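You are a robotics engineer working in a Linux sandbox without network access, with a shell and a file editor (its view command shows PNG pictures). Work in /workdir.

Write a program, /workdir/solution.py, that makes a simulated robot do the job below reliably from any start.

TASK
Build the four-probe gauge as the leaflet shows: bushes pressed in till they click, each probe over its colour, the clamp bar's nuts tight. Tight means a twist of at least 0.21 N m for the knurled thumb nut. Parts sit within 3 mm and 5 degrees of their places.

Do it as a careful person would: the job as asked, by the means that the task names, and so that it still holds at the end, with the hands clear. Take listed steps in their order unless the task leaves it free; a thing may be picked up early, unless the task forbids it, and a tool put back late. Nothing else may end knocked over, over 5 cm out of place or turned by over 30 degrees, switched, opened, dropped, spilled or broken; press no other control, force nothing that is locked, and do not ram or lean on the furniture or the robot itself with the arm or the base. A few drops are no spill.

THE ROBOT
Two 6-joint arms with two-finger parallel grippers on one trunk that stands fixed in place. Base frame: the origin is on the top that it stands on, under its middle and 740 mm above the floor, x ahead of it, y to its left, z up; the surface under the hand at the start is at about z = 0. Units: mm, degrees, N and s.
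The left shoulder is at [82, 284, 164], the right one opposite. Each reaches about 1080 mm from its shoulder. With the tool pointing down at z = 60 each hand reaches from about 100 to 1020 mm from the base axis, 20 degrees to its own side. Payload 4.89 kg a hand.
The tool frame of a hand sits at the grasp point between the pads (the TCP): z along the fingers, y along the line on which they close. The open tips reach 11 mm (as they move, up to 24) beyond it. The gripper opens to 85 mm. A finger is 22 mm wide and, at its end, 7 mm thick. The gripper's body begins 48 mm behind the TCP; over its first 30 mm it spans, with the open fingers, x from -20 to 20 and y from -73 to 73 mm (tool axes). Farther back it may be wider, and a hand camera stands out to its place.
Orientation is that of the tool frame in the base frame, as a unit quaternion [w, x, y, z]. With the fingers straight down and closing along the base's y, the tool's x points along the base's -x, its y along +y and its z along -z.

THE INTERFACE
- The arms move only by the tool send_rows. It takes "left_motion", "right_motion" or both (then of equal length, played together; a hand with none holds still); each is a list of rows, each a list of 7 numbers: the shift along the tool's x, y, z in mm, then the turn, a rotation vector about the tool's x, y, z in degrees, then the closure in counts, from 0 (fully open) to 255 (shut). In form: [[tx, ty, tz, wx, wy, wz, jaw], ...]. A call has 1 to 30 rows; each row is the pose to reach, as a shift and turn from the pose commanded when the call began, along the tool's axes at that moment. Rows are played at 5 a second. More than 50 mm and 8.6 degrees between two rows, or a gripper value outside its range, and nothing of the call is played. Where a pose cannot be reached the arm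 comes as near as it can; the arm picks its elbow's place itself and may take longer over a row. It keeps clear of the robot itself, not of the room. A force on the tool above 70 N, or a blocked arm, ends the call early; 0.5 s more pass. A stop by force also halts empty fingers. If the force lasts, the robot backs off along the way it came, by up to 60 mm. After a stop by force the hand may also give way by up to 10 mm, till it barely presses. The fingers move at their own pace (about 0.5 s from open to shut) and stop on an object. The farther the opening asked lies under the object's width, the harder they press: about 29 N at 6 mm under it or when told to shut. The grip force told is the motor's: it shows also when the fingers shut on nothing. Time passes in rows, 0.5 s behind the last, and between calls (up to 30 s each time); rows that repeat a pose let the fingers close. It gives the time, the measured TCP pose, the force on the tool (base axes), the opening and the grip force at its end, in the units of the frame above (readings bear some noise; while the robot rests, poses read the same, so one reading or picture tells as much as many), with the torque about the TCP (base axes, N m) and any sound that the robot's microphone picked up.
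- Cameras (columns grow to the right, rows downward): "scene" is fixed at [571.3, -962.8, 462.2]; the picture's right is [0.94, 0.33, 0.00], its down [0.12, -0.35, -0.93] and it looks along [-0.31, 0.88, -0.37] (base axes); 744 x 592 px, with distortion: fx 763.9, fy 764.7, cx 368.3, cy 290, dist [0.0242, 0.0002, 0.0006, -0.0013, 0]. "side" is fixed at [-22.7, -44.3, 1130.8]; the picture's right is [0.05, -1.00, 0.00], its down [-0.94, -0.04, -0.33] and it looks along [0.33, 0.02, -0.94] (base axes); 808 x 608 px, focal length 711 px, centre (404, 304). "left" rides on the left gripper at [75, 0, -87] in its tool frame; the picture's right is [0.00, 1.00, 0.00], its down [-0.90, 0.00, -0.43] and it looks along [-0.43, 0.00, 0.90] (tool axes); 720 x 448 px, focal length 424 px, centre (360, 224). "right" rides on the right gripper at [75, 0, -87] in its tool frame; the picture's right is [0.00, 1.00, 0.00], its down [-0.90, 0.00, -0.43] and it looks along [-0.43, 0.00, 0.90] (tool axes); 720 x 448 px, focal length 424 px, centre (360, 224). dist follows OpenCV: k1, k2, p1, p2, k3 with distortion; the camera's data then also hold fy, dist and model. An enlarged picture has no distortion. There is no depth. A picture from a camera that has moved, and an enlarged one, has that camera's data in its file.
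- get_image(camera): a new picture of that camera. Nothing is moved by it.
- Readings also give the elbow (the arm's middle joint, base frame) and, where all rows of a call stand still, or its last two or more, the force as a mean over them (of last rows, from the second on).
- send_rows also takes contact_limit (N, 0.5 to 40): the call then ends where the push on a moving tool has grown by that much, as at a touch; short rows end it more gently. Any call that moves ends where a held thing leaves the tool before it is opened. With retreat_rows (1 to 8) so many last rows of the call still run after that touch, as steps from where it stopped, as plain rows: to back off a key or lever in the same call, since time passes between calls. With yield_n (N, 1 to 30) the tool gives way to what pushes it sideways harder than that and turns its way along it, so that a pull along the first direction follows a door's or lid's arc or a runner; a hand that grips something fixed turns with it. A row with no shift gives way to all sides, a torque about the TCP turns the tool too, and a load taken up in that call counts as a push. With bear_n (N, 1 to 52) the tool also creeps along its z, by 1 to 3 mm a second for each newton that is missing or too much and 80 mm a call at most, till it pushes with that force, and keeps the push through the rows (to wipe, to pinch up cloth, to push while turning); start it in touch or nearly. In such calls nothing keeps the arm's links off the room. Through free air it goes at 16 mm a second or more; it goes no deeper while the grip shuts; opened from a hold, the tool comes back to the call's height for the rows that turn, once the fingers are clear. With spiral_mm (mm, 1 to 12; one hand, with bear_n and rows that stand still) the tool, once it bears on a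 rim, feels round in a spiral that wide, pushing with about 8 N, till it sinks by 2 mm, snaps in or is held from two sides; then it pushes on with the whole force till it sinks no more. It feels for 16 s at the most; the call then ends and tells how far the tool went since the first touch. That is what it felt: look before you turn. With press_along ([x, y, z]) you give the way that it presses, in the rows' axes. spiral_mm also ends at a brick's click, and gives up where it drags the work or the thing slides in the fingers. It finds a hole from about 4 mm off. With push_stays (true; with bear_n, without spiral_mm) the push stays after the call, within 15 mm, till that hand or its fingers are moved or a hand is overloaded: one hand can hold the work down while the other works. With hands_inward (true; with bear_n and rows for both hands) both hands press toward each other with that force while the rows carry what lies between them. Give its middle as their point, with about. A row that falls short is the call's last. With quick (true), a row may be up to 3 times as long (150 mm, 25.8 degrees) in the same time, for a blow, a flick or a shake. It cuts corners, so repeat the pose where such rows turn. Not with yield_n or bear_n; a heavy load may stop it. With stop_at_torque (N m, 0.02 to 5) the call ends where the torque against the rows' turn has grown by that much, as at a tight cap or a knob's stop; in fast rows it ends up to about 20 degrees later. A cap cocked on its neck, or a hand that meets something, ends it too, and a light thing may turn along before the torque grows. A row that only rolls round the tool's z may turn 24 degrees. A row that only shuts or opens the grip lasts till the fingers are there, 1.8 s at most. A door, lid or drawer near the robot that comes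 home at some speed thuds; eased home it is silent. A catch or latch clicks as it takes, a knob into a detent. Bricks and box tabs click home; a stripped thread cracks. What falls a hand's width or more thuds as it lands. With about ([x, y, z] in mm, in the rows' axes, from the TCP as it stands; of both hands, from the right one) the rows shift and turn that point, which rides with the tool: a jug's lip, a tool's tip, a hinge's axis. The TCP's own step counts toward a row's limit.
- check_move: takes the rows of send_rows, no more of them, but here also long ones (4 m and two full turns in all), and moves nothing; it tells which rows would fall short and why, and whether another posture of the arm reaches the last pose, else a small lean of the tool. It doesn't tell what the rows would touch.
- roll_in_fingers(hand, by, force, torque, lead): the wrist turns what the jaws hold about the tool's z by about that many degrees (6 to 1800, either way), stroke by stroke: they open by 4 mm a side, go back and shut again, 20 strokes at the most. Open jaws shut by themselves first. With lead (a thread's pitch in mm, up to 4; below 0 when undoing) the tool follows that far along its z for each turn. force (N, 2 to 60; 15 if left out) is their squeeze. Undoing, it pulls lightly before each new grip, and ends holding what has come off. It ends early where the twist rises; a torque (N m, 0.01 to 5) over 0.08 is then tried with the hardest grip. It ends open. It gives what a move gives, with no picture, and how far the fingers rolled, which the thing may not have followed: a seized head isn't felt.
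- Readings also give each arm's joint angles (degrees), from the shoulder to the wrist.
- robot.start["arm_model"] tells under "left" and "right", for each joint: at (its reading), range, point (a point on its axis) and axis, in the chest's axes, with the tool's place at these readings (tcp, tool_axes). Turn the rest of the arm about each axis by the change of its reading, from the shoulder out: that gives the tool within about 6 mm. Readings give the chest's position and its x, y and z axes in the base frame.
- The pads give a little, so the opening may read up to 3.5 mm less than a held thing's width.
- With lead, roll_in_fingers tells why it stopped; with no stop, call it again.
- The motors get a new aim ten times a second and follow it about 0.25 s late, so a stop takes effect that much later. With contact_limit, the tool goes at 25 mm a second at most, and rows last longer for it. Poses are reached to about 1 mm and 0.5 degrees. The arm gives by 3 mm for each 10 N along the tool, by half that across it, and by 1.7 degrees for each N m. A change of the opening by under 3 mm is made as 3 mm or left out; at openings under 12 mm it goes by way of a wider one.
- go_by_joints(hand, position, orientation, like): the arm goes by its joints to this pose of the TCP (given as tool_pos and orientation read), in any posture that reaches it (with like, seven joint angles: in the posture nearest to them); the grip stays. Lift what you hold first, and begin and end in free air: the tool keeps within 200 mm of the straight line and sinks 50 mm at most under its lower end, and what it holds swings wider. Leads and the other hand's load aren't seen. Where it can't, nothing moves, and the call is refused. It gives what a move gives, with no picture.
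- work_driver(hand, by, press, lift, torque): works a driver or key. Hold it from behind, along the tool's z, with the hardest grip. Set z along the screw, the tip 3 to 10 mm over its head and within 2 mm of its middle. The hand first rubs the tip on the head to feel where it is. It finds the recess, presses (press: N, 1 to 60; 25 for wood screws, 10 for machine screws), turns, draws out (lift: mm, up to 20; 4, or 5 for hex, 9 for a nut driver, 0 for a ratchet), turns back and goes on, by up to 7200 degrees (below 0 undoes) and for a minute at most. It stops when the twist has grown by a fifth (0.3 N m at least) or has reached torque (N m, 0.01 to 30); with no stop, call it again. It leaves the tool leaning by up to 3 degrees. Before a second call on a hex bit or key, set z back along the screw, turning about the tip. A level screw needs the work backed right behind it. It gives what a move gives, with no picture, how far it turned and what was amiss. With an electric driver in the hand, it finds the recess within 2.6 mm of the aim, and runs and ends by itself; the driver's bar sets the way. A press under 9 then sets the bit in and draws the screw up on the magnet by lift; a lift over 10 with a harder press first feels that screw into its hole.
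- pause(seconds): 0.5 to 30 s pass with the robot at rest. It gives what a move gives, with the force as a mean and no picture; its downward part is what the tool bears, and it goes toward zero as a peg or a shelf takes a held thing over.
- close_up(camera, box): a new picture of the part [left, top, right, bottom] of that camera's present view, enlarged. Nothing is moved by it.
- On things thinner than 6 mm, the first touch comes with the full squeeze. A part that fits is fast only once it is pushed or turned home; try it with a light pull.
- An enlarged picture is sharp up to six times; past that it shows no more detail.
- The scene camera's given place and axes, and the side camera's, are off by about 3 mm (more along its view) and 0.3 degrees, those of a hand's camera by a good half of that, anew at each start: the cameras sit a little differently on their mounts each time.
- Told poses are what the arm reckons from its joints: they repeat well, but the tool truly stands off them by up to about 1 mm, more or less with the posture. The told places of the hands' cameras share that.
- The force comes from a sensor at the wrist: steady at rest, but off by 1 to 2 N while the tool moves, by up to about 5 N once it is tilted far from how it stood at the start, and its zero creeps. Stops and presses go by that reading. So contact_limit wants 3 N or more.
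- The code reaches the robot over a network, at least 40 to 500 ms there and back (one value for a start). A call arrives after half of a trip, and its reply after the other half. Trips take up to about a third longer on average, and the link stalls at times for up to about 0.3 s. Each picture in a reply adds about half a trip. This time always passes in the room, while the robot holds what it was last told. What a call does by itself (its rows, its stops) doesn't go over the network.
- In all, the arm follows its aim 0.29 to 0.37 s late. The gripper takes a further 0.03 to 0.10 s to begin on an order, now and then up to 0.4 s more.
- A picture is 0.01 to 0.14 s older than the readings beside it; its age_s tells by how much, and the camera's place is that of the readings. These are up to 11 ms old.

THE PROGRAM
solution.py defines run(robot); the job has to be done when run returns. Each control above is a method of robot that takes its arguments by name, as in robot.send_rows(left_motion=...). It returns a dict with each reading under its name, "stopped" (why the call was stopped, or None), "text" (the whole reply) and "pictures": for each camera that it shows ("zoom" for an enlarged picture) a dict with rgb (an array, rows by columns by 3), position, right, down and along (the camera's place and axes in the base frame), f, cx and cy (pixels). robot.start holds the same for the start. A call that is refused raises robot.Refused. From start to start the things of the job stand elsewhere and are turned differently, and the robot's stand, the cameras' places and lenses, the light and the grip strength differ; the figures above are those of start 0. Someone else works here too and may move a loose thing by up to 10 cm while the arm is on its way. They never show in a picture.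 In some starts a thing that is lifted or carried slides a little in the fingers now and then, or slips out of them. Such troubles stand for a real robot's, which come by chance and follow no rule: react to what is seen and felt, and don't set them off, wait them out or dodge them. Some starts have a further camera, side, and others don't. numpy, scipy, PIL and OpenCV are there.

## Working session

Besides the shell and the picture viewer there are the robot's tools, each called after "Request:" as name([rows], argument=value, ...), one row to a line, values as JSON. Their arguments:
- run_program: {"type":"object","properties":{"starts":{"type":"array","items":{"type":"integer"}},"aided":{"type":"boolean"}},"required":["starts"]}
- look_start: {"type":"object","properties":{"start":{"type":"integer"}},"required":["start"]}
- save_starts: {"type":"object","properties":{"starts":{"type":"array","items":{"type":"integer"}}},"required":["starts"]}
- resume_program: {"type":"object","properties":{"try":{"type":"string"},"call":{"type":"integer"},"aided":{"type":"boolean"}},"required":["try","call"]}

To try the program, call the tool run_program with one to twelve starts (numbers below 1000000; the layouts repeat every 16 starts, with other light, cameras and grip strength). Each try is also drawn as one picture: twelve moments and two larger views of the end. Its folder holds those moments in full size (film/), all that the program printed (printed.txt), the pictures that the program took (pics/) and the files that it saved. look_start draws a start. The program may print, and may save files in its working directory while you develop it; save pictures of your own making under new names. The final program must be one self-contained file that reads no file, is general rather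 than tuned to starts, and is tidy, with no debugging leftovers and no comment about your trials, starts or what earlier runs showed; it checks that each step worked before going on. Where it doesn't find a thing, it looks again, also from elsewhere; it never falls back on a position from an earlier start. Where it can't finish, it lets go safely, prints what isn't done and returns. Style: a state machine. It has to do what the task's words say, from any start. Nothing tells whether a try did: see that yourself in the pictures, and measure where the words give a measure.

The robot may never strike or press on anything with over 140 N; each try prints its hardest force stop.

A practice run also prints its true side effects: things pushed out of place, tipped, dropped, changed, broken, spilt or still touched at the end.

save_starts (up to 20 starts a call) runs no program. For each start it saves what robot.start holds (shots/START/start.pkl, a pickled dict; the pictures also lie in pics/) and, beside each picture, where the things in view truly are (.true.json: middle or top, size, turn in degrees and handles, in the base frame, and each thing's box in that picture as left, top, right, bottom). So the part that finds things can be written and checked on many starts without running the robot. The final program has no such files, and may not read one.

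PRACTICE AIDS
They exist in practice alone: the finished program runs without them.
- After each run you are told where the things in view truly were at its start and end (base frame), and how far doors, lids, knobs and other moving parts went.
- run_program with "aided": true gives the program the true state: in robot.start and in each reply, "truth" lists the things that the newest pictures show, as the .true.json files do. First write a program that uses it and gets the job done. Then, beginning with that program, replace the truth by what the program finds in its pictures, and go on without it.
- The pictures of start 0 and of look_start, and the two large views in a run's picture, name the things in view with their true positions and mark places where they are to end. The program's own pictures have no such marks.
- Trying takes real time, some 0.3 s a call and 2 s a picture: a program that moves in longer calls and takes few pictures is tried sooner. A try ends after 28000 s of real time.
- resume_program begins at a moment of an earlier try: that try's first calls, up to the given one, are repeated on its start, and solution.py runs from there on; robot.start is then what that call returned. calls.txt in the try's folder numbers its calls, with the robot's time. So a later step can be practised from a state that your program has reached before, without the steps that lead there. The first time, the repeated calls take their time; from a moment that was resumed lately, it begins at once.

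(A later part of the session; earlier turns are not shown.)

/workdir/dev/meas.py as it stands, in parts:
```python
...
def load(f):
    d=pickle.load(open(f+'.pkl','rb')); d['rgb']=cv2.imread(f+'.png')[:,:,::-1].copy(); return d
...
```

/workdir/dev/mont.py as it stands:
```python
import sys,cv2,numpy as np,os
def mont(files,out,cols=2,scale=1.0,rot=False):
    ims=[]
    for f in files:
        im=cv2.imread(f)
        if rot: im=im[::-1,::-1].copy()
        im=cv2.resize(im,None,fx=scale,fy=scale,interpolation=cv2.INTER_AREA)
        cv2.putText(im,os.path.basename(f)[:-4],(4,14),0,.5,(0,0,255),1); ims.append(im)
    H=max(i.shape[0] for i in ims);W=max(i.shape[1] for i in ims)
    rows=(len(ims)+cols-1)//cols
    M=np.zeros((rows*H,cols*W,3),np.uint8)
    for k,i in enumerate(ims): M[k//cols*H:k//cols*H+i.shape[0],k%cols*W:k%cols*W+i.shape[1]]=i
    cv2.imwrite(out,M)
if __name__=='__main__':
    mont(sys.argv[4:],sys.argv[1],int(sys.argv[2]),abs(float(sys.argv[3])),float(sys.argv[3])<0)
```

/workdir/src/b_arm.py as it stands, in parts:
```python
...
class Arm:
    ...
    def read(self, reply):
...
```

Request:
run_program(starts=[4,5,6,7,8,9,10,11,12,13,14,15], aided=true)

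```text
start 4: the program ran to its end; ended at 40 s after 29 calls; force stops 0; side effects: none; picture: runs/009_start4/film.png
truly, at the start (base frame, mm): gauge frame middle [214.0, -84.0, 67.0], turned -26.0 degrees; red gauge probe middle [173.0, 200.0, 11.0], turned -27.0 degrees; yellow gauge probe middle [313.0, 251.0, 48.0], turned -90.0 degrees; green gauge probe middle [260.0, 265.0, 15.0], turned -147.0 degrees; blue gauge probe middle [313.0, 203.0, 45.0], turned -90.0 degrees; red clamp bar middle [304.0, -403.0, 37.0], turned -94.0 degrees; brass guide bush middle [201.0, 244.0, 21.0], turned 29.0 degrees; brass guide bush middle [267.0, 211.0, 21.0], turned -171.0 degrees; brass guide bush middle [172.0, 25.0, 13.0], turned 48.0 degrees; brass guide bush middle [260.0, 104.0, 21.0], turned -56.0 degrees; knurled thumb nut middle [170.0, -278.0, 12.0], turned 152.0 degrees; knurled thumb nut middle [347.0, -380.0, 16.0], turned -179.0 degrees; leaflet middle [503.0, -110.0, 133.0], turned -96.0 degrees; bush board middle [268.0, 179.0, 17.0], turned -90.0 degrees
truly, at the end (base frame, mm): gauge frame middle [214.0, -84.0, 67.0], turned -26.0 degrees; red gauge probe middle [173.0, 200.0, 11.0], turned -27.0 degrees; yellow gauge probe middle [313.0, 251.0, 48.0], turned -90.0 degrees; green gauge probe middle [260.0, 265.0, 15.0], turned -147.0 degrees; blue gauge probe middle [313.0, 203.0, 45.0], turned -90.0 degrees; red clamp bar middle [304.0, -403.0, 37.0], turned -94.0 degrees; brass guide bush middle [201.0, 244.0, 21.0], turned 29.0 degrees; brass guide bush middle [267.0, 211.0, 21.0], turned -171.0 degrees; brass guide bush middle [172.0, 25.0, 13.0], turned 48.0 degrees; brass guide bush middle [260.0, 104.0, 21.0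], turned -56.0 degrees; knurled thumb nut middle [170.0, -278.0, 12.0], turned 152.0 degrees; knurled thumb nut middle [347.0, -380.0, 16.0], turned -179.0 degrees; clamp bar board middle [259.0, -400.0, 10.0], turned -94.0 degrees; bush board middle [268.0, 179.0, 17.0], turned -90.0 degrees; white wiping cloth middle [204.0, -773.0, 18.0], its own corners [[245.0, -857.0, 1.0], [168.0, -820.0, 1.0], [157.0, -773.0, 1.0], [240.0, -643.0, 1.0]], 30% lying open; leaflet middle [503.0, -110.0, 133.0], turned -96.0 degrees
begin 14:51:18
end 14:51:46 28.365010023117065

start 5: the program ran to its end; ended at 47 s after 29 calls; force stops 0; side effects: none; picture: runs/009_start5/film.png
truly, at the start (base frame, mm): gauge frame middle [271.0, -85.0, 67.0], turned 8.0 degrees; red gauge probe middle [266.0, 255.0, 15.0], turned 14.0 degrees; yellow gauge probe middle [319.0, 254.0, 48.0], turned -90.0 degrees; green gauge probe middle [355.0, 75.0, 12.0], turned -14.0 degrees; blue gauge probe middle [318.0, 206.0, 45.0], turned -90.0 degrees; red clamp bar middle [306.0, -330.0, 37.0], turned -93.0 degrees; brass guide bush middle [184.0, 139.0, 21.0], turned -116.0 degrees; brass guide bush middle [363.0, 266.0, 21.0], turned 142.0 degrees; brass guide bush middle [189.0, 93.0, 21.0], turned 134.0 degrees; brass guide bush middle [273.0, 139.0, 21.0], turned -159.0 degrees; knurled thumb nut middle [358.0, -333.0, 12.0], turned 22.0 degrees; knurled thumb nut middle [207.0, -333.0, 16.0], turned 58.0 degrees; leaflet middle [525.0, -75.0, 133.0], turned -88.0 degrees; bush board middle [273.0, 182.0, 17.0], turned -90.0 degrees; clamp bar board middle [261.0, -328.0, 10.0], turned -93.0 degrees
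truly, at the end (base frame, mm): gauge frame middle [271.0, -85.0, 67.0], turned 8.0 degrees; red gauge probe middle [266.0, 255.0, 15.0], turned 14.0 degrees; yellow gauge probe middle [319.0, 254.0, 48.0], turned -90.0 degrees; green gauge probe middle [355.0, 75.0, 12.0], turned -14.0 degrees; blue gauge probe middle [318.0, 206.0, 45.0], turned -90.0 degrees; red clamp bar middle [306.0, -330.0, 37.0], turned -93.0 degrees; brass guide bush middle [184.0, 139.0, 21.0], turned -116.0 degrees; brass guide bush middle [363.0, 266.0, 21.0], turned 142.0 degrees; brass guide bush middle [189.0, 93.0, 21.0], turned 134.0 degrees; brass guide bush middle [273.0, 139.0, 21.0], turned -159.0 degrees; knurled thumb nut middle [358.0, -333.0, 12.0], turned 22.0 degrees; knurled thumb nut middle [207.0, -333.0, 16.0], turned 58.0 degrees; clamp bar board middle [261.0, -328.0, 10.0], turned -93.0 degrees; bush board middle [273.0, 182.0, 17.0], turned -90.0 degrees; white wiping cloth middle [204.0, -773.0, 18.0], its own corners [[245.0, -857.0, 1.0], [168.0, -820.0, 1.0], [157.0, -773.0, 1.0], [240.0, -643.0, 1.0]], 30% lying open
begin 14:50:57
end 14:51:31 34.264925956726074

start 6: the program ran to its end; ended at 46 s after 29 calls; force stops 0; side effects: none; picture: runs/009_start6/film.png
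truly, at the start (base frame, mm): gauge frame middle [363.0, -42.0, 67.0], turned -94.0 degrees; red gauge probe middle [423.0, 346.0, 7.0], turned 87.0 degrees; yellow gauge probe middle [413.0, 301.0, 48.0], turned -90.0 degrees; green gauge probe middle [355.0, 145.0, 15.0], turned -18.0 degrees; blue gauge probe middle [413.0, 253.0, 45.0], turned -90.0 degrees; red clamp bar middle [413.0, -311.0, 37.0], turned -90.0 degrees; brass guide bush middle [290.0, 282.0, 21.0], turned -174.0 degrees; brass guide bush middle [277.0, 383.0, 13.0], turned 114.0 degrees; brass guide bush middle [362.0, 238.0, 21.0], turned 136.0 degrees; brass guide bush middle [439.0, 44.0, 10.0], turned -27.0 degrees; knurled thumb nut middle [322.0, -212.0, 16.0], turned 158.0 degrees; knurled thumb nut middle [268.0, -246.0, 9.0], turned -134.0 degrees; leaflet middle [601.0, 22.0, 133.0], turned -85.0 degrees; bush board middle [368.0, 229.0, 17.0], turned -90.0 degrees; clamp bar board middle [368.0, -311.0, 10.0], turned -90.0 degrees
truly, at the end (base frame, mm): gauge frame middle [363.0, -42.0, 67.0], turned -94.0 degrees; red gauge probe middle [423.0, 346.0, 7.0], turned 87.0 degrees; yellow gauge probe middle [413.0, 301.0, 48.0], turned -90.0 degrees; green gauge probe middle [355.0, 145.0, 15.0], turned -18.0 degrees; blue gauge probe middle [413.0, 253.0, 45.0], turned -90.0 degrees; red clamp bar middle [413.0, -311.0, 37.0], turned -90.0 degrees; brass guide bush middle [290.0, 282.0, 21.0], turned -174.0 degrees; brass guide bush middle [277.0, 383.0, 13.0], turned 114.0 degrees; brass guide bush middle [362.0, 238.0, 21.0], turned 136.0 degrees; brass guide bush middle [439.0, 44.0, 10.0], turned -27.0 degrees; knurled thumb nut middle [322.0, -212.0, 16.0], turned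 158.0 degrees; knurled thumb nut middle [268.0, -246.0, 9.0], turned -134.0 degrees; clamp bar board middle [368.0, -311.0, 10.0], turned -90.0 degrees; white wiping cloth middle [304.0, -723.0, 18.0], its own corners [[345.0, -807.0, 1.0], [268.0, -770.0, 1.0], [257.0, -723.0, 1.0], [340.0, -593.0, 1.0]], 30% lying open; bush board middle [368.0, 229.0, 17.0], turned -90.0 degrees
begin 14:50:30
end 14:51:03 32.8050172328949

start 7: the program ran to its end; ended at 41 s after 29 calls; force stops 0; side effects: none; picture: runs/009_start7/film.png
truly, at the start (base frame, mm): gauge frame middle [326.0, -85.0, 67.0], turned -115.0 degrees; red gauge probe middle [240.0, 124.0, 15.0], turned 179.0 degrees; yellow gauge probe middle [363.0, 251.0, 48.0], turned -90.0 degrees; green gauge probe middle [393.0, 76.0, 12.0], turned 6.0 degrees; blue gauge probe middle [363.0, 203.0, 45.0], turned -90.0 degrees; red clamp bar middle [363.0, -361.0, 37.0], turned -90.0 degrees; brass guide bush middle [230.0, 291.0, 13.0], turned -11.0 degrees; brass guide bush middle [402.0, 188.0, 21.0], turned -178.0 degrees; brass guide bush middle [304.0, 118.0, 21.0], turned -54.0 degrees; brass guide bush middle [203.0, 169.0, 9.0], turned -84.0 degrees; knurled thumb nut middle [320.0, -327.0, 16.0], turned 93.0 degrees; knurled thumb nut middle [286.0, -493.0, 12.0], turned -47.0 degrees; leaflet middle [551.0, -187.0, 133.0], turned -85.0 degrees; bush board middle [318.0, 179.0, 17.0], turned -90.0 degrees
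truly, at the end (base frame, mm): gauge frame middle [326.0, -85.0, 67.0], turned -115.0 degrees; red gauge probe middle [240.0, 124.0, 15.0], turned 179.0 degrees; yellow gauge probe middle [363.0, 251.0, 48.0], turned -90.0 degrees; green gauge probe middle [393.0, 76.0, 12.0], turned 6.0 degrees; blue gauge probe middle [363.0, 203.0, 45.0], turned -90.0 degrees; red clamp bar middle [363.0, -361.0, 37.0], turned -90.0 degrees; brass guide bush middle [230.0, 291.0, 13.0], turned -11.0 degrees; brass guide bush middle [402.0, 188.0, 21.0], turned -178.0 degrees; brass guide bush middle [304.0, 118.0, 21.0], turned -54.0 degrees; brass guide bush middle [203.0, 169.0, 9.0], turned -84.0 degrees; knurled thumb nut middle [320.0, -327.0, 16.0], turned 93.0 degrees; knurled thumb nut middle [286.0, -493.0, 12.0], turned -47.0 degrees; clamp bar board middle [318.0, -361.0, 10.0], turned -90.0 degrees; white wiping cloth middle [254.0, -773.0, 18.0], its own corners [[295.0, -857.0, 1.0], [218.0, -820.0, 1.0], [207.0, -773.0, 1.0], [290.0, -643.0, 1.0]], 30% lying open; bush board middle [318.0, 179.0, 17.0], turned -90.0 degrees; leaflet middle [551.0, -187.0, 133.0], turned -85.0 degrees
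begin 14:50:30
end 14:51:01 31.430407524108887

start 8: the program ran to its end; ended at 41 s after 29 calls; force stops 0; side effects: none; picture: runs/009_start8/film.png
truly, at the start (base frame, mm): gauge frame middle [347.0, -24.0, 67.0], turned -178.0 degrees; red gauge probe middle [447.0, 235.0, 15.0], turned -1.0 degrees; yellow gauge probe middle [413.0, 301.0, 48.0], turned -90.0 degrees; green gauge probe middle [292.0, 141.0, 15.0], turned 176.0 degrees; blue gauge probe middle [413.0, 253.0, 45.0], turned -90.0 degrees; red clamp bar middle [399.0, -302.0, 37.0], turned -89.0 degrees; brass guide bush middle [351.0, 309.0, 21.0], turned -38.0 degrees; brass guide bush middle [259.0, 272.0, 10.0], turned 68.0 degrees; brass guide bush middle [376.0, 262.0, 21.0], turned -13.0 degrees; brass guide bush middle [258.0, 199.0, 10.0], turned 91.0 degrees; knurled thumb nut middle [340.0, -425.0, 16.0], turned 174.0 degrees; knurled thumb nut middle [340.0, -191.0, 16.0], turned 142.0 degrees; leaflet middle [603.0, -68.0, 133.0], turned -94.0 degrees; bush board middle [368.0, 229.0, 17.0], turned -90.0 degrees; clamp bar board middle [354.0, -303.0, 10.0], turned -89.0 degrees
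truly, at the end (base frame, mm): gauge frame middle [347.0, -24.0, 67.0], turned -178.0 degrees; red gauge probe middle [447.0, 235.0, 15.0], turned -1.0 degrees; yellow gauge probe middle [413.0, 301.0, 48.0], turned -90.0 degrees; green gauge probe middle [292.0, 141.0, 15.0], turned 176.0 degrees; blue gauge probe middle [413.0, 253.0, 45.0], turned -90.0 degrees; red clamp bar middle [399.0, -302.0, 37.0], turned -89.0 degrees; brass guide bush middle [351.0, 309.0, 21.0], turned -38.0 degrees; brass guide bush middle [259.0, 272.0, 10.0], turned 68.0 degrees; brass guide bush middle [376.0, 262.0, 21.0], turned -13.0 degrees; brass guide bush middle [258.0, 199.0, 10.0], turned 91.0 degrees; knurled thumb nut middle [340.0, -425.0, 16.0], turned 174.0 degrees; knurled thumb nut middle [340.0, -191.0, 16.0], turned 142.0 degrees; clamp bar board middle [354.0, -303.0, 10.0], turned -89.0 degrees; white wiping cloth middle [304.0, -723.0, 18.0], its own corners [[345.0, -807.0, 1.0], [268.0, -770.0, 1.0], [257.0, -723.0, 1.0], [340.0, -593.0, 1.0]], 30% lying open; bush board middle [368.0, 229.0, 17.0], turned -90.0 degrees
begin 14:51:17
end 14:51:45 27.712892770767212

start 9: the program ran to its end; ended at 39 s after 29 calls; force stops 0; side effects: none; picture: runs/009_start9/film.png
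truly, at the start (base frame, mm): gauge frame middle [276.0, -29.0, 67.0], turned -18.0 degrees; red gauge probe middle [224.0, 183.0, 12.0], turned -80.0 degrees; yellow gauge probe middle [363.0, 251.0, 48.0], turned -90.0 degrees; green gauge probe middle [418.0, 109.0, 11.0], turned 150.0 degrees; blue gauge probe middle [363.0, 203.0, 45.0], turned -90.0 degrees; red clamp bar middle [353.0, -351.0, 37.0], turned -88.0 degrees; brass guide bush middle [320.0, 207.0, 21.0], turned -171.0 degrees; brass guide bush middle [312.0, 95.0, 21.0], turned -2.0 degrees; brass guide bush middle [241.0, 146.0, 21.0], turned -170.0 degrees; brass guide bush middle [248.0, 105.0, 21.0], turned -78.0 degrees; knurled thumb nut middle [285.0, -271.0, 16.0], turned -21.0 degrees; knurled thumb nut middle [301.0, -439.0, 16.0], turned -144.0 degrees; leaflet middle [564.0, -89.0, 133.0], turned -88.0 degrees; bush board middle [318.0, 179.0, 17.0], turned -90.0 degrees
truly, at the end (base frame, mm): gauge frame middle [276.0, -29.0, 67.0], turned -18.0 degrees; red gauge probe middle [224.0, 183.0, 12.0], turned -80.0 degrees; yellow gauge probe middle [363.0, 251.0, 48.0], turned -90.0 degrees; green gauge probe middle [418.0, 109.0, 11.0], turned 150.0 degrees; blue gauge probe middle [363.0, 203.0, 45.0], turned -90.0 degrees; red clamp bar middle [353.0, -351.0, 37.0], turned -88.0 degrees; brass guide bush middle [320.0, 207.0, 21.0], turned -171.0 degrees; brass guide bush middle [312.0, 95.0, 21.0], turned -2.0 degrees; brass guide bush middle [241.0, 146.0, 21.0], turned -170.0 degrees; brass guide bush middle [248.0, 105.0, 21.0], turned -78.0 degrees; knurled thumb nut middle [285.0, -271.0, 16.0], turned -21.0 degrees; knurled thumb nut middle [301.0, -439.0, 16.0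], turned -144.0 degrees; clamp bar board middle [308.0, -353.0, 10.0], turned -88.0 degrees; white wiping cloth middle [254.0, -773.0, 18.0], its own corners [[295.0, -857.0, 1.0], [218.0, -820.0, 1.0], [207.0, -773.0, 1.0], [290.0, -643.0, 1.0]], 30% lying open; bush board middle [318.0, 179.0, 17.0], turned -90.0 degrees
begin 14:50:30
end 14:51:01 30.866320371627808

start 10: the program ran to its end; ended at 41 s after 29 calls; force stops 0; side effects: none; picture: runs/009_start10/film.png
truly, at the start (base frame, mm): gauge frame middle [264.0, -2.0, 67.0], turned -177.0 degrees; red gauge probe middle [337.0, 358.0, 7.0], turned 9.0 degrees; yellow gauge probe middle [351.0, 256.0, 48.0], turned -85.0 degrees; green gauge probe middle [457.0, 271.0, 7.0], turned -130.0 degrees; blue gauge probe middle [355.0, 209.0, 45.0], turned -85.0 degrees; red clamp bar middle [361.0, -350.0, 37.0], turned -85.0 degrees; brass guide bush middle [307.0, 161.0, 21.0], turned -118.0 degrees; brass guide bush middle [211.0, 93.0, 9.0], turned -126.0 degrees; brass guide bush middle [394.0, 164.0, 21.0], turned 10.0 degrees; brass guide bush middle [231.0, 334.0, 13.0], turned 83.0 degrees; knurled thumb nut middle [282.0, -442.0, 16.0], turned -174.0 degrees; knurled thumb nut middle [409.0, -275.0, 11.0], turned -155.0 degrees; leaflet middle [571.0, -106.0, 133.0], turned -94.0 degrees; bush board middle [313.0, 181.0, 17.0], turned -85.0 degrees
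truly, at the end (base frame, mm): gauge frame middle [264.0, -2.0, 67.0], turned -177.0 degrees; red gauge probe middle [337.0, 358.0, 7.0], turned 9.0 degrees; yellow gauge probe middle [351.0, 256.0, 48.0], turned -85.0 degrees; green gauge probe middle [457.0, 271.0, 7.0], turned -130.0 degrees; blue gauge probe middle [355.0, 209.0, 45.0], turned -85.0 degrees; red clamp bar middle [361.0, -350.0, 37.0], turned -85.0 degrees; brass guide bush middle [307.0, 161.0, 21.0], turned -118.0 degrees; brass guide bush middle [211.0, 93.0, 9.0], turned -126.0 degrees; brass guide bush middle [394.0, 164.0, 21.0], turned 10.0 degrees; brass guide bush middle [231.0, 334.0, 13.0], turned 83.0 degrees; knurled thumb nut middle [282.0, -442.0, 16.0], turned -174.0 degrees; knurled thumb nut middle [409.0, -275.0, 11.0], turned -155.0 degrees; clamp bar board middle [316.0, -354.0, 10.0], turned -85.0 degrees; bush board middle [313.0, 181.0, 17.0], turned -85.0 degrees; white wiping cloth middle [254.0, -773.0, 18.0], its own corners [[295.0, -857.0, 1.0], [218.0, -820.0, 1.0], [207.0, -773.0, 1.0], [290.0, -643.0, 1.0]], 30% lying open
begin 14:50:56
end 14:51:27 30.732140064239502

start 11: the program ran to its end; ended at 44 s after 29 calls; force stops 0; side effects: none; picture: runs/009_start11/film.png
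truly, at the start (base frame, mm): gauge frame middle [313.0, -71.0, 67.0], turned -90.0 degrees; red gauge probe middle [209.0, 166.0, 7.0], turned 5.0 degrees; yellow gauge probe middle [363.0, 251.0, 48.0], turned -90.0 degrees; green gauge probe middle [330.0, 257.0, 15.0], turned 169.0 degrees; blue gauge probe middle [363.0, 203.0, 45.0], turned -90.0 degrees; red clamp bar middle [342.0, -385.0, 37.0], turned -85.0 degrees; brass guide bush middle [220.0, 301.0, 9.0], turned -1.0 degrees; brass guide bush middle [377.0, 292.0, 13.0], turned -131.0 degrees; brass guide bush middle [323.0, 141.0, 21.0], turned 178.0 degrees; brass guide bush middle [242.0, 131.0, 21.0], turned 95.0 degrees; knurled thumb nut middle [289.0, -401.0, 16.0], turned 36.0 degrees; knurled thumb nut middle [260.0, -482.0, 16.0], turned -102.0 degrees; leaflet middle [539.0, -93.0, 133.0], turned -88.0 degrees; bush board middle [318.0, 179.0, 17.0], turned -90.0 degrees
truly, at the end (base frame, mm): gauge frame middle [313.0, -71.0, 67.0], turned -90.0 degrees; red gauge probe middle [209.0, 166.0, 7.0], turned 5.0 degrees; yellow gauge probe middle [363.0, 251.0, 48.0], turned -90.0 degrees; green gauge probe middle [330.0, 257.0, 15.0], turned 169.0 degrees; blue gauge probe middle [363.0, 203.0, 45.0], turned -90.0 degrees; red clamp bar middle [342.0, -385.0, 37.0], turned -85.0 degrees; brass guide bush middle [220.0, 301.0, 9.0], turned -1.0 degrees; brass guide bush middle [377.0, 292.0, 13.0], turned -131.0 degrees; brass guide bush middle [323.0, 141.0, 21.0], turned 178.0 degrees; brass guide bush middle [242.0, 131.0, 21.0], turned 95.0 degrees; knurled thumb nut middle [289.0, -401.0, 16.0], turned 36.0 degrees; knurled thumb nut middle [260.0, -482.0, 16.0], turned -102.0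 degrees; clamp bar board middle [298.0, -389.0, 10.0], turned -85.0 degrees; white wiping cloth middle [254.0, -773.0, 18.0], its own corners [[295.0, -857.0, 1.0], [218.0, -820.0, 1.0], [207.0, -773.0, 1.0], [290.0, -643.0, 1.0]], 30% lying open; bush board middle [318.0, 179.0, 17.0], turned -90.0 degrees
begin 14:50:29
end 14:51:03 33.84912967681885

start 12: the program ran to its end; ended at 38 s after 29 calls; force stops 0; side effects: none; picture: runs/009_start12/film.png
truly, at the start (base frame, mm): gauge frame middle [258.0, -31.0, 67.0], turned -90.0 degrees; red gauge probe middle [368.0, 326.0, 7.0], turned -160.0 degrees; yellow gauge probe middle [313.0, 301.0, 48.0], turned -90.0 degrees; green gauge probe middle [303.0, 121.0, 12.0], turned 49.0 degrees; blue gauge probe middle [313.0, 253.0, 45.0], turned -90.0 degrees; red clamp bar middle [316.0, -315.0, 37.0], turned -92.0 degrees; brass guide bush middle [341.0, 132.0, 21.0], turned -92.0 degrees; brass guide bush middle [271.0, 182.0, 21.0], turned 105.0 degrees; brass guide bush middle [181.0, 277.0, 21.0], turned -64.0 degrees; brass guide bush middle [252.0, 219.0, 21.0], turned -179.0 degrees; knurled thumb nut middle [213.0, -235.0, 16.0], turned 29.0 degrees; knurled thumb nut middle [272.0, -332.0, 16.0], turned -72.0 degrees; leaflet middle [527.0, -66.0, 133.0], turned -90.0 degrees; bush board middle [268.0, 229.0, 17.0], turned -90.0 degrees; clamp bar board middle [271.0, -314.0, 10.0], turned -92.0 degrees
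truly, at the end (base frame, mm): gauge frame middle [258.0, -31.0, 67.0], turned -90.0 degrees; red gauge probe middle [368.0, 326.0, 7.0], turned -160.0 degrees; yellow gauge probe middle [313.0, 301.0, 48.0], turned -90.0 degrees; green gauge probe middle [303.0, 121.0, 12.0], turned 49.0 degrees; blue gauge probe middle [313.0, 253.0, 45.0], turned -90.0 degrees; red clamp bar middle [316.0, -315.0, 37.0], turned -92.0 degrees; brass guide bush middle [341.0, 132.0, 21.0], turned -92.0 degrees; brass guide bush middle [271.0, 182.0, 21.0], turned 105.0 degrees; brass guide bush middle [181.0, 277.0, 21.0], turned -64.0 degrees; brass guide bush middle [252.0, 219.0, 21.0], turned -179.0 degrees; knurled thumb nut middle [213.0, -235.0, 16.0], turned 29.0 degrees; knurled thumb nut middle [272.0, -332.0, 16.0], turned -72.0 degrees; clamp bar board middle [271.0, -314.0, 10.0], turned -92.0 degrees; bush board middle [268.0, 229.0, 17.0], turned -90.0 degrees; white wiping cloth middle [204.0, -723.0, 18.0], its own corners [[245.0, -807.0, 1.0], [168.0, -770.0, 1.0], [157.0, -723.0, 1.0], [240.0, -593.0, 1.0]], 30% lying open
begin 14:50:54
end 14:51:24 29.866433143615723

start 13: the program ran to its end; ended at 42 s after 29 calls; force stops 0; side effects: none; picture: runs/009_start13/film.png
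truly, at the start (base frame, mm): gauge frame middle [305.0, -53.0, 67.0], turned -9.0 degrees; red gauge probe middle [237.0, 160.0, 15.0], turned -161.0 degrees; yellow gauge probe middle [353.0, 248.0, 48.0], turned -89.0 degrees; green gauge probe middle [229.0, 109.0, 15.0], turned -4.0 degrees; blue gauge probe middle [354.0, 200.0, 45.0], turned -89.0 degrees; red clamp bar middle [370.0, -352.0, 37.0], turned -85.0 degrees; brass guide bush middle [311.0, 92.0, 21.0], turned -160.0 degrees; brass guide bush middle [275.0, 41.0, 11.0], turned -173.0 degrees; brass guide bush middle [415.0, 120.0, 9.0], turned -47.0 degrees; brass guide bush middle [394.0, 242.0, 21.0], turned 176.0 degrees; knurled thumb nut middle [231.0, -252.0, 16.0], turned 109.0 degrees; knurled thumb nut middle [316.0, -429.0, 16.0], turned -142.0 degrees; leaflet middle [582.0, -3.0, 133.0], turned -89.0 degrees; bush board middle [310.0, 175.0, 17.0], turned -89.0 degrees; clamp bar board middle [325.0, -355.0, 10.0], turned -85.0 degrees
truly, at the end (base frame, mm): gauge frame middle [305.0, -53.0, 67.0], turned -9.0 degrees; red gauge probe middle [237.0, 160.0, 15.0], turned -161.0 degrees; yellow gauge probe middle [353.0, 248.0, 48.0], turned -89.0 degrees; green gauge probe middle [229.0, 109.0, 15.0], turned -4.0 degrees; blue gauge probe middle [354.0, 200.0, 45.0], turned -89.0 degrees; red clamp bar middle [370.0, -352.0, 37.0], turned -85.0 degrees; brass guide bush middle [311.0, 92.0, 21.0], turned -160.0 degrees; brass guide bush middle [275.0, 41.0, 11.0], turned -173.0 degrees; brass guide bush middle [415.0, 120.0, 9.0], turned -47.0 degrees; brass guide bush middle [394.0, 242.0, 21.0], turned 176.0 degrees; knurled thumb nut middle [231.0, -252.0, 16.0], turned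 109.0 degrees; knurled thumb nut middle [316.0, -429.0, 16.0], turned -142.0 degrees; clamp bar board middle [325.0, -355.0, 10.0], turned -85.0 degrees; white wiping cloth middle [254.0, -773.0, 18.0], its own corners [[295.0, -857.0, 1.0], [218.0, -820.0, 1.0], [207.0, -773.0, 1.0], [290.0, -643.0, 1.0]], 30% lying open; bush board middle [310.0, 175.0, 17.0], turned -89.0 degrees
begin 14:51:16
end 14:51:45 28.995670795440674

start 14: the program ran to its end; ended at 39 s after 29 calls; force stops 0; side effects: none; picture: runs/009_start14/film.png
truly, at the start (base frame, mm): gauge frame middle [277.0, -75.0, 67.0], turned 14.0 degrees; red gauge probe middle [213.0, 244.0, 7.0], turned 3.0 degrees; yellow gauge probe middle [363.0, 251.0, 48.0], turned -90.0 degrees; green gauge probe middle [412.0, 67.0, 7.0], turned -25.0 degrees; blue gauge probe middle [363.0, 203.0, 45.0], turned -90.0 degrees; red clamp bar middle [358.0, -370.0, 37.0], turned -96.0 degrees; brass guide bush middle [250.0, 334.0, 13.0], turned 15.0 degrees; brass guide bush middle [317.0, 210.0, 21.0], turned -18.0 degrees; brass guide bush middle [392.0, 293.0, 13.0], turned 167.0 degrees; brass guide bush middle [415.0, 135.0, 13.0], turned -105.0 degrees; knurled thumb nut middle [254.0, -253.0, 16.0], turned 153.0 degrees; knurled thumb nut middle [403.0, -446.0, 11.0], turned 118.0 degrees; leaflet middle [562.0, -142.0, 133.0], turned -96.0 degrees
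truly, at the end (base frame, mm): gauge frame middle [277.0, -75.0, 67.0], turned 14.0 degrees; red gauge probe middle [213.0, 244.0, 7.0], turned 3.0 degrees; yellow gauge probe middle [363.0, 251.0, 48.0], turned -90.0 degrees; green gauge probe middle [412.0, 67.0, 7.0], turned -25.0 degrees; blue gauge probe middle [363.0, 203.0, 45.0], turned -90.0 degrees; red clamp bar middle [358.0, -370.0, 37.0], turned -96.0 degrees; brass guide bush middle [250.0, 334.0, 13.0], turned 15.0 degrees; brass guide bush middle [317.0, 210.0, 21.0], turned -18.0 degrees; brass guide bush middle [392.0, 293.0, 13.0], turned 167.0 degrees; brass guide bush middle [415.0, 135.0, 13.0], turned -105.0 degrees; knurled thumb nut middle [254.0, -253.0, 16.0], turned 153.0 degrees; knurled thumb nut middle [403.0, -446.0, 11.0], turned 118.0 degrees; clamp bar board middle [313.0, -365.0, 10.0], turned -96.0 degrees; white wiping cloth middle [254.0, -773.0, 18.0], its own corners [[295.0, -857.0, 1.0], [218.0, -820.0, 1.0], [207.0, -773.0, 1.0], [290.0, -643.0, 1.0]], 30% lying open; bush board middle [318.0, 179.0, 17.0], turned -90.0 degrees; leaflet middle [562.0, -142.0, 133.0], turned -96.0 degrees
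begin 14:50:56
end 14:51:26 29.41265845298767

start 15: the program ran to its end; ended at 42 s after 29 calls; force stops 0; side effects: none; picture: runs/009_start15/film.png
truly, at the start (base frame, mm): gauge frame middle [283.0, -142.0, 67.0], turned 1.0 degrees; red gauge probe middle [401.0, 269.0, 14.0], turned -148.0 degrees; yellow gauge probe middle [363.0, 251.0, 48.0], turned -90.0 degrees; green gauge probe middle [231.0, 228.0, 13.0], turned -144.0 degrees; blue gauge probe middle [363.0, 203.0, 45.0], turned -90.0 degrees; red clamp bar middle [354.0, -362.0, 37.0], turned -99.0 degrees; brass guide bush middle [319.0, 150.0, 21.0], turned -79.0 degrees; brass guide bush middle [316.0, 257.0, 21.0], turned 160.0 degrees; brass guide bush middle [249.0, 110.0, 21.0], turned -32.0 degrees; brass guide bush middle [329.0, 101.0, 21.0], turned -81.0 degrees; knurled thumb nut middle [402.0, -335.0, 16.0], turned -5.0 degrees; knurled thumb nut middle [397.0, -419.0, 13.0], turned -149.0 degrees; leaflet middle [559.0, -145.0, 133.0], turned -86.0 degrees; bush board middle [318.0, 179.0, 17.0], turned -90.0 degrees; clamp bar board middle [309.0, -356.0, 10.0], turned -99.0 degrees
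truly, at the end (base frame, mm): gauge frame middle [283.0, -142.0, 67.0], turned 1.0 degrees; red gauge probe middle [401.0, 269.0, 14.0], turned -148.0 degrees; yellow gauge probe middle [363.0, 251.0, 48.0], turned -90.0 degrees; green gauge probe middle [231.0, 228.0, 13.0], turned -144.0 degrees; blue gauge probe middle [363.0, 203.0, 45.0], turned -90.0 degrees; red clamp bar middle [354.0, -362.0, 37.0], turned -99.0 degrees; brass guide bush middle [319.0, 150.0, 21.0], turned -79.0 degrees; brass guide bush middle [316.0, 257.0, 21.0], turned 160.0 degrees; brass guide bush middle [249.0, 110.0, 21.0], turned -32.0 degrees; brass guide bush middle [329.0, 101.0, 21.0], turned -81.0 degrees; knurled thumb nut middle [402.0, -335.0, 16.0], turned -5.0 degrees; knurled thumb nut middle [397.0, -419.0, 13.0], turned -149.0 degrees; clamp bar board middle [309.0, -356.0, 10.0], turned -99.0 degrees; white wiping cloth middle [254.0, -773.0, 18.0], its own corners [[295.0, -857.0, 1.0], [218.0, -820.0, 1.0], [207.0, -773.0, 1.0], [290.0, -643.0, 1.0]], 30% lying open; bush board middle [318.0, 179.0, 17.0], turned -90.0 degrees; leaflet middle [559.0, -145.0, 133.0], turned -86.0 degrees
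begin 14:51:16
end 14:51:44 27.95339059829712
```

```bash
cd /workdir; cat > dev/sv.py <<'E'
import pickle,glob,cv2,numpy as np
def load_survey(s):
    d=pickle.load(open(sorted(glob.glob(f'/workdir/runs/00[89]_start{s}/survey.pkl'))[0],'rb'))
    for v in d['views']: v['pic']['rgb']=cv2.imdecode(v['pic']['rgb'],1)
    T={}
    for v in d['views']:
        for t in v['truth']: T[(t['name'],tuple(t['centre']))]=t
    d['truth']=list(T.values())
    return d
def grid(ims,cols,scale=1.0):
    ims=[cv2.resize(i,None,fx=scale,fy=scale,interpolation=cv2.INTER_AREA) for i in ims]
    H=max(i.shape[0] for i in ims);W=max(i.shape[1] for i in ims); rows=(len(ims)+cols-1)//cols
    M=np.zeros((rows*H,cols*W,3),np.uint8)
    for k,i in enumerate(ims): M[k//cols*H:k//cols*H+i.shape[0],k%cols*W:k%cols*W+i.shape[1]]=i
    return M
E
python3 - <<'E'
exec(open('dev/sv.py').read())
d=load_survey(1)
cv2.imwrite('v/m0.png',grid([v['pic']['rgb'][::-1,::-1,::-1] for v in d['views']],3,.75))
for s in range(16):
    d=load_survey(s)
    print(s,[tuple(int(x) for x in np.median(v['pic']['rgb'][:250].reshape(-1,3),0)) for v in d['views'][::2]], [int(np.median(v['pic']['rgb'][425:445,190:215])) for v in d['views']])
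E
```

```text
0 [(118, 115, 111), (113, 108, 104), (163, 157, 150), (181, 173, 166), (144, 139, 139), (155, 159, 167)] [110, 217, 118, 204, 127, 184, 133, 117, 226, 231, 217, 196]
1 [(149, 143, 132), (151, 142, 128), (171, 161, 146), (184, 172, 156), (153, 145, 132), (133, 134, 137)] [73, 200, 201, 146, 112, 194, 111, 98, 192, 161, 187, 192]
2 [(162, 166, 164), (179, 179, 174), (192, 194, 193), (173, 169, 160), (154, 152, 144), (129, 136, 152)] [111, 254, 255, 252, 251, 244, 108, 90, 129, 213, 189, 183]
3 [(161, 154, 137), (169, 160, 141), (159, 152, 137), (179, 171, 151), (150, 145, 127), (117, 121, 119)] [86, 220, 227, 127, 152, 194, 105, 93, 186, 177, 169, 169]
4 [(142, 135, 125), (153, 145, 134), (132, 126, 116), (152, 149, 142), (147, 146, 139), (121, 127, 137)] [111, 52, 144, 82, 113, 156, 105, 99, 179, 35, 151, 160]
5 [(169, 151, 129), (174, 157, 132), (172, 155, 131), (192, 169, 144), (178, 158, 136), (166, 153, 140)] [140, 69, 220, 77, 155, 208, 149, 132, 136, 210, 216, 202]
6 [(155, 156, 150), (156, 155, 152), (193, 190, 176), (159, 159, 151), (142, 140, 140), (88, 137, 111)] [236, 232, 237, 197, 183, 183, 118, 112, 98, 174, 186, 190]
7 [(138, 138, 133), (155, 153, 146), (175, 171, 165), (168, 160, 144), (138, 133, 121), (137, 141, 135)] [125, 85, 180, 200, 158, 205, 110, 182, 195, 174, 168, 172]
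8 [(162, 165, 161), (156, 158, 155), (195, 196, 187), (140, 142, 144), (136, 136, 137), (63, 99, 88)] [84, 68, 234, 203, 188, 178, 102, 81, 182, 149, 144, 146]
9 [(147, 151, 147), (164, 166, 159), (167, 167, 161), (152, 149, 135), (138, 137, 126), (99, 105, 108)] [82, 211, 227, 177, 192, 206, 79, 71, 183, 151, 154, 159]
10 [(166, 159, 147), (182, 171, 156), (179, 169, 156), (183, 178, 161), (168, 166, 151), (127, 136, 136)] [101, 217, 237, 166, 169, 199, 107, 87, 230, 202, 203, 189]
11 [(149, 152, 146), (134, 134, 130), (166, 166, 159), (158, 157, 147), (137, 137, 129), (115, 123, 128)] [107, 71, 124, 73, 129, 176, 96, 88, 113, 187, 156, 161]
12 [(135, 139, 133), (148, 152, 145), (145, 151, 148), (149, 144, 136), (136, 133, 125), (107, 111, 116)] [114, 70, 120, 91, 176, 179, 124, 106, 111, 190, 159, 161]
13 [(151, 148, 140), (164, 159, 147), (172, 167, 155), (164, 152, 140), (131, 121, 111), (112, 112, 116)] [52, 204, 218, 156, 172, 164, 102, 89, 70, 173, 173, 165]
14 [(184, 171, 151), (168, 155, 136), (186, 170, 150), (187, 175, 156), (175, 165, 148), (145, 146, 146)] [126, 227, 209, 214, 165, 198, 112, 98, 131, 215, 206, 197]
15 [(164, 163, 155), (184, 182, 169), (195, 193, 180), (178, 176, 166), (157, 159, 150), (142, 152, 156)] [144, 69, 255, 244, 252, 225, 131, 125, 215, 225, 210, 199]
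```

View /workdir/v/m0.png

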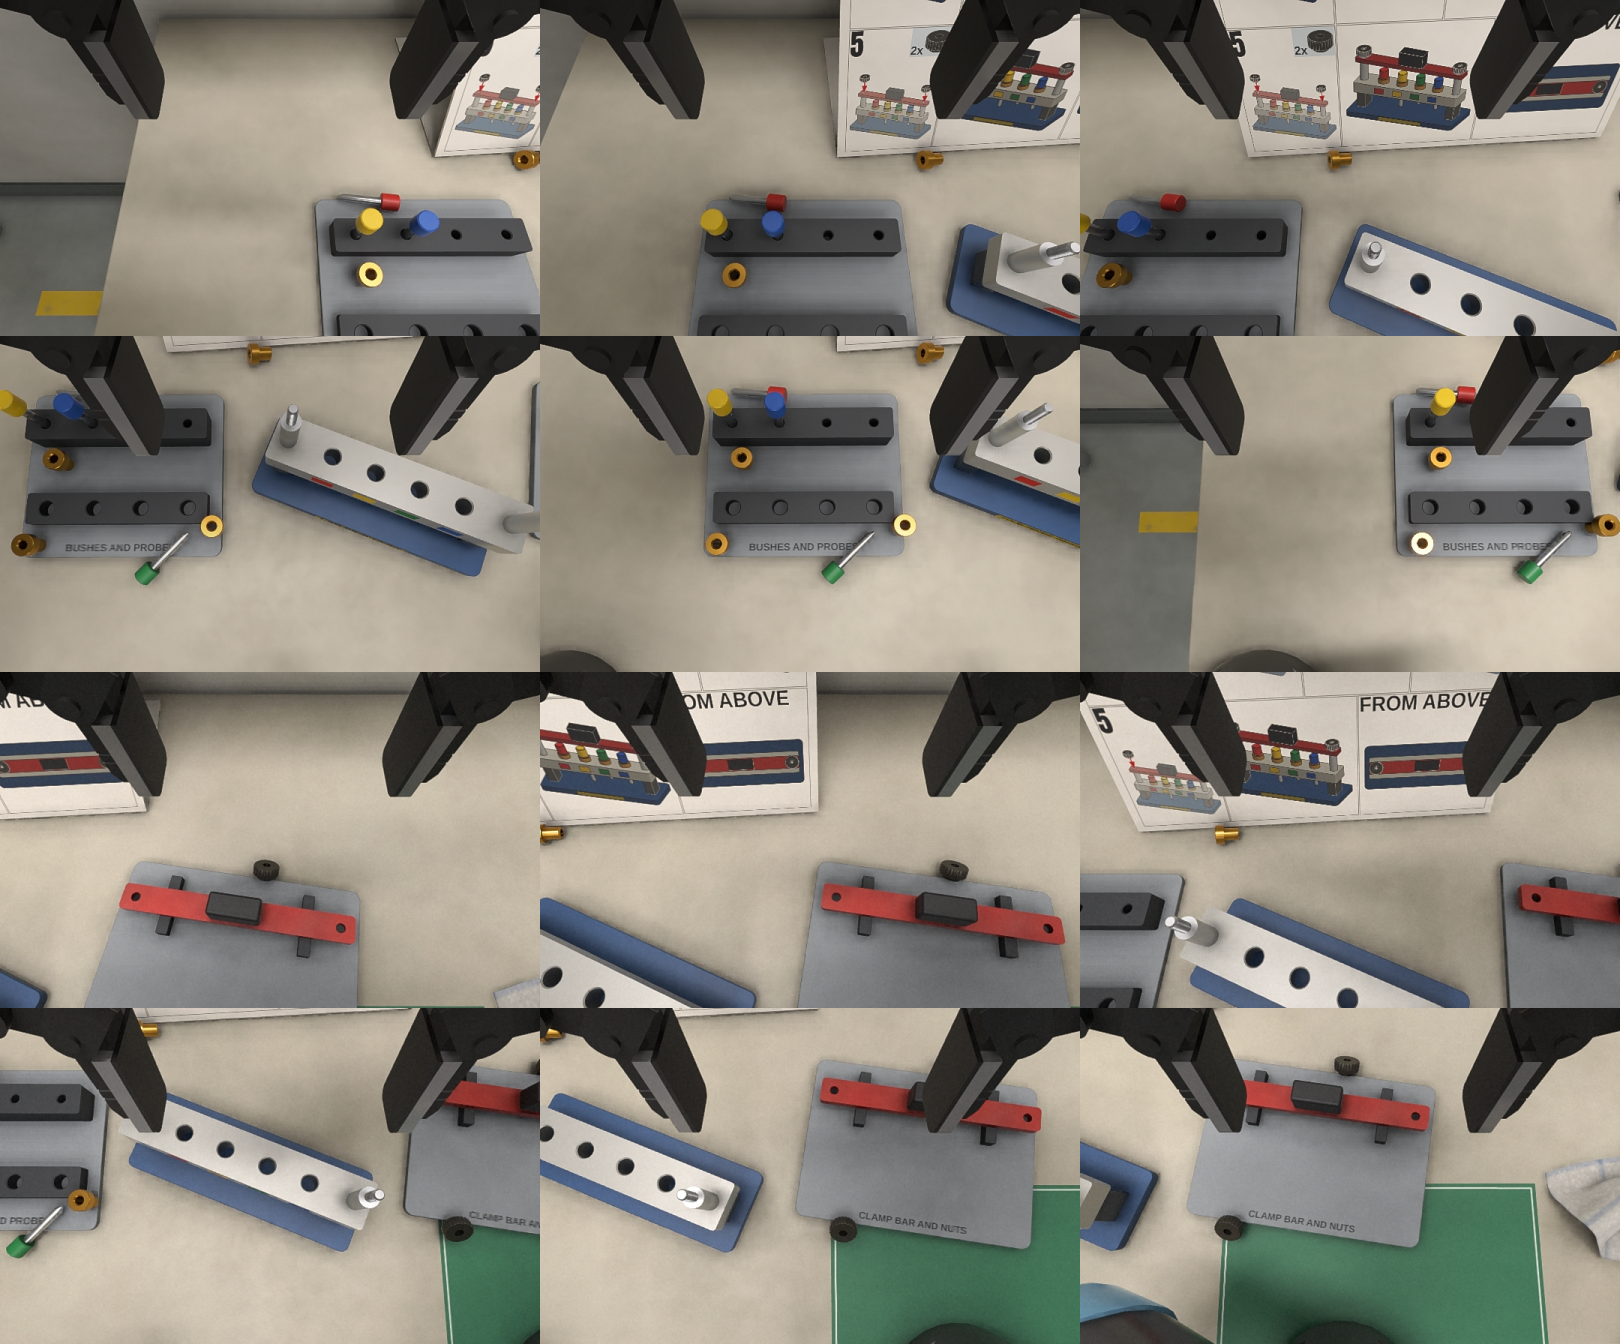

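```bash
cd /workdir; ls runs/003_start13/*.png runs/004_start9/*.png runs/005_start13/*.png runs/006_start12/*.png | xargs -n1 basename | tr '\n' ' '; python3 dev/mont.py v/m0.png 2 -1.0 runs/006_start12/left_v0.png runs/006_start12/left_v0z.png runs/006_start12/right_v3.png runs/006_start12/right_v3z.png runs/006_start12/left_v6.png runs/006_start12/left_v6z.png
```

```text
bar.png bar_c.png bar_z.png bush.png bush_z.png f_front.png f_front_c.png f_front_l.png f_front_lab.png f_front_r.png f_top.png f_top_c.png f_top_l.png film.png g_a0.png g_a100.png g_a170.png g_a200.png g_a255.png g_b.png g_own0.png g_own100.png g_own170.png g_own200.png g_own255.png lying.png lying_z.png nut.png nut_z.png probe.png probe_z.png tray.png trunk.png barheld.png barhover.png film.png held.png held_z.png hover.png hover_z.png ins.png ins_z.png nutheld.png nuthover.png nuthover_z.png phover.png phover_z.png pre.png rel.png roll0.png roll1.png roll2.png roll3.png done.png done_z.png film.png held.png held2.png held2_z.png held_z.png hover.png hover2.png hover2_z.png hover_z.png ins.png ins2.png ins2_z.png ins_z.png pre2.png film.png left_fin.png left_fin0.png left_fin1.png left_v0.png left_v0z.png left_v1.png left_v1z.png left_v2.png left_v2z.png left_v3.png left_v3z.png left_v4.png left_v4z.png left_v5.png left_v5z.png left_v6.png left_v6z.png left_v7.png left_v7z.png left_v8.png left_v8z.png right_fin.png right_fin0.png right_fin1.png right_v0.png right_v0z.png right_v1.png right_v1z.png right_v2.png right_v2z.png right_v3.png right_v3z.png right_v4.png right_v4z.png right_v5.png right_v5z.png right_v6.png right_v6z.png right_v7.png right_v7z.png right_v8.png right_v8z.png 
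```

View /workdir/v/m0.png

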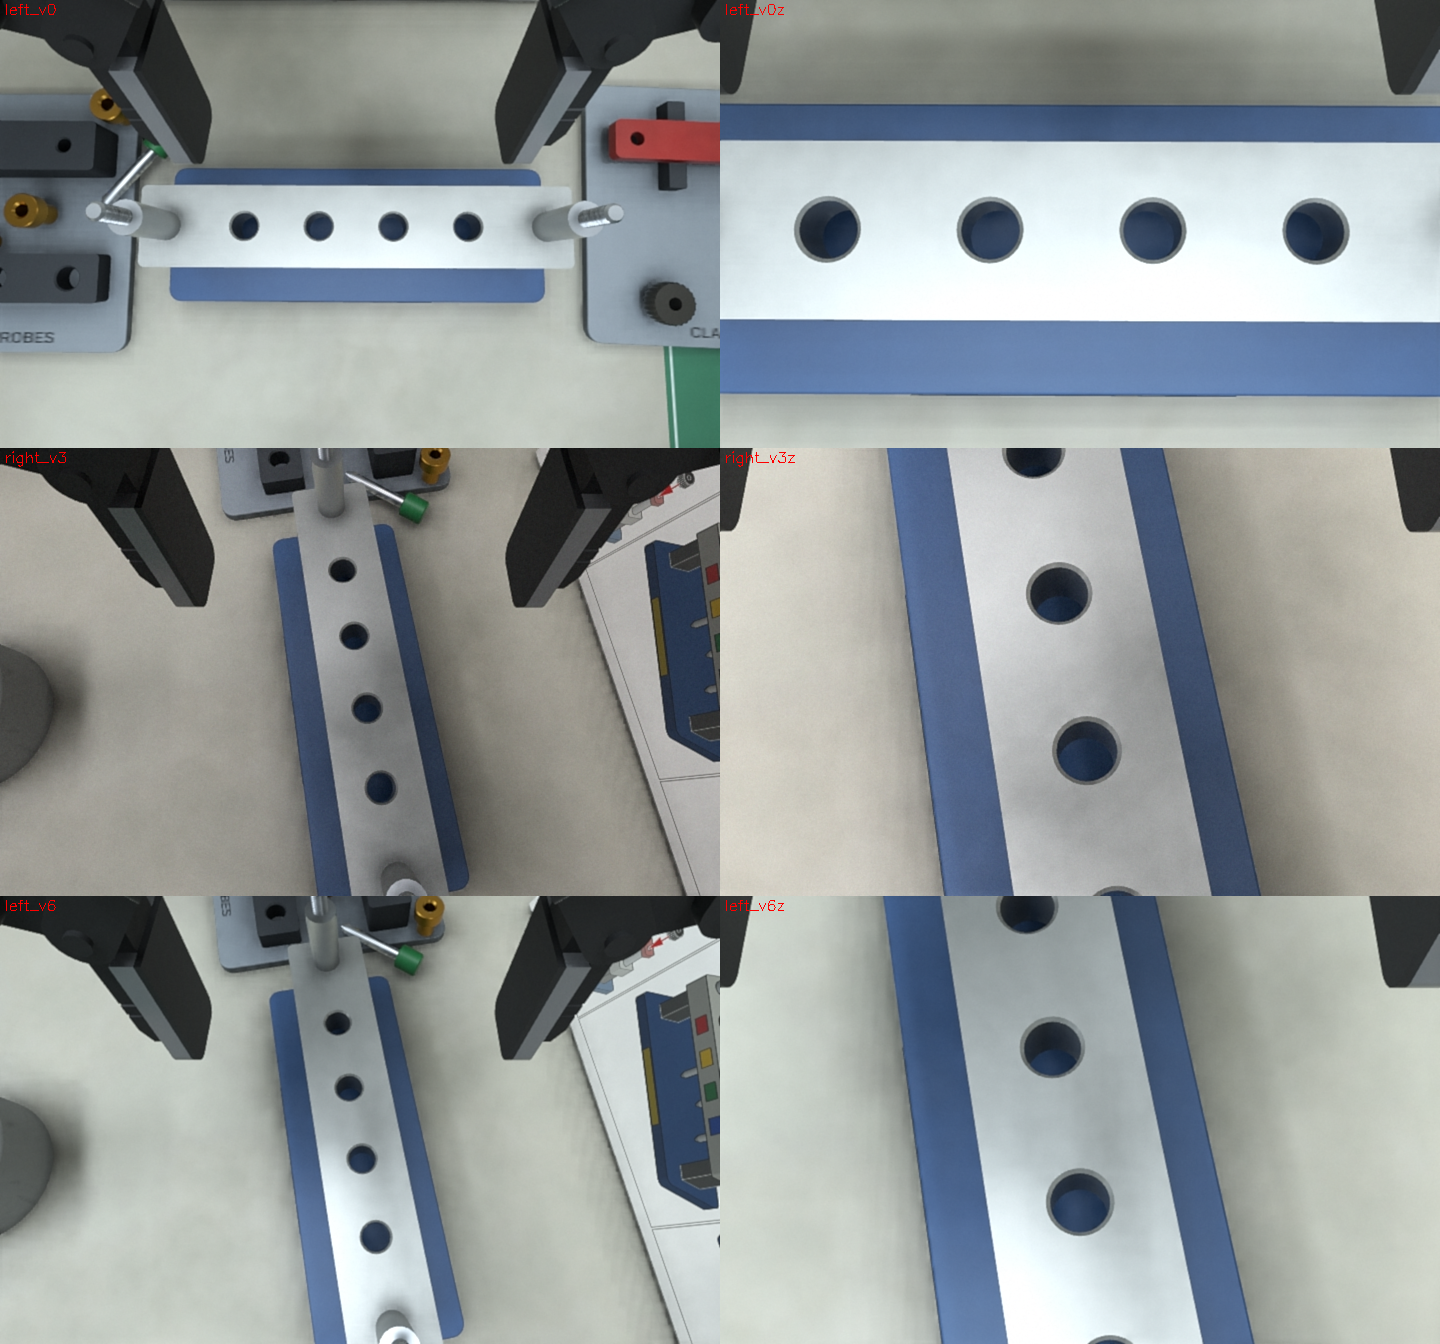

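```bash
cd /workdir; python3 dev/mont.py v/m0.png 3 -0.75 runs/005_start13/{hover,hover_z,held2,hover2,hover2_z,done_z}.png runs/004_start9/{phover,phover_z,barhover,nuthover,nuthover_z,roll3}.png runs/003_start13/{bush_z,probe_z,nut_z}.png
```

```text
(no output)
```

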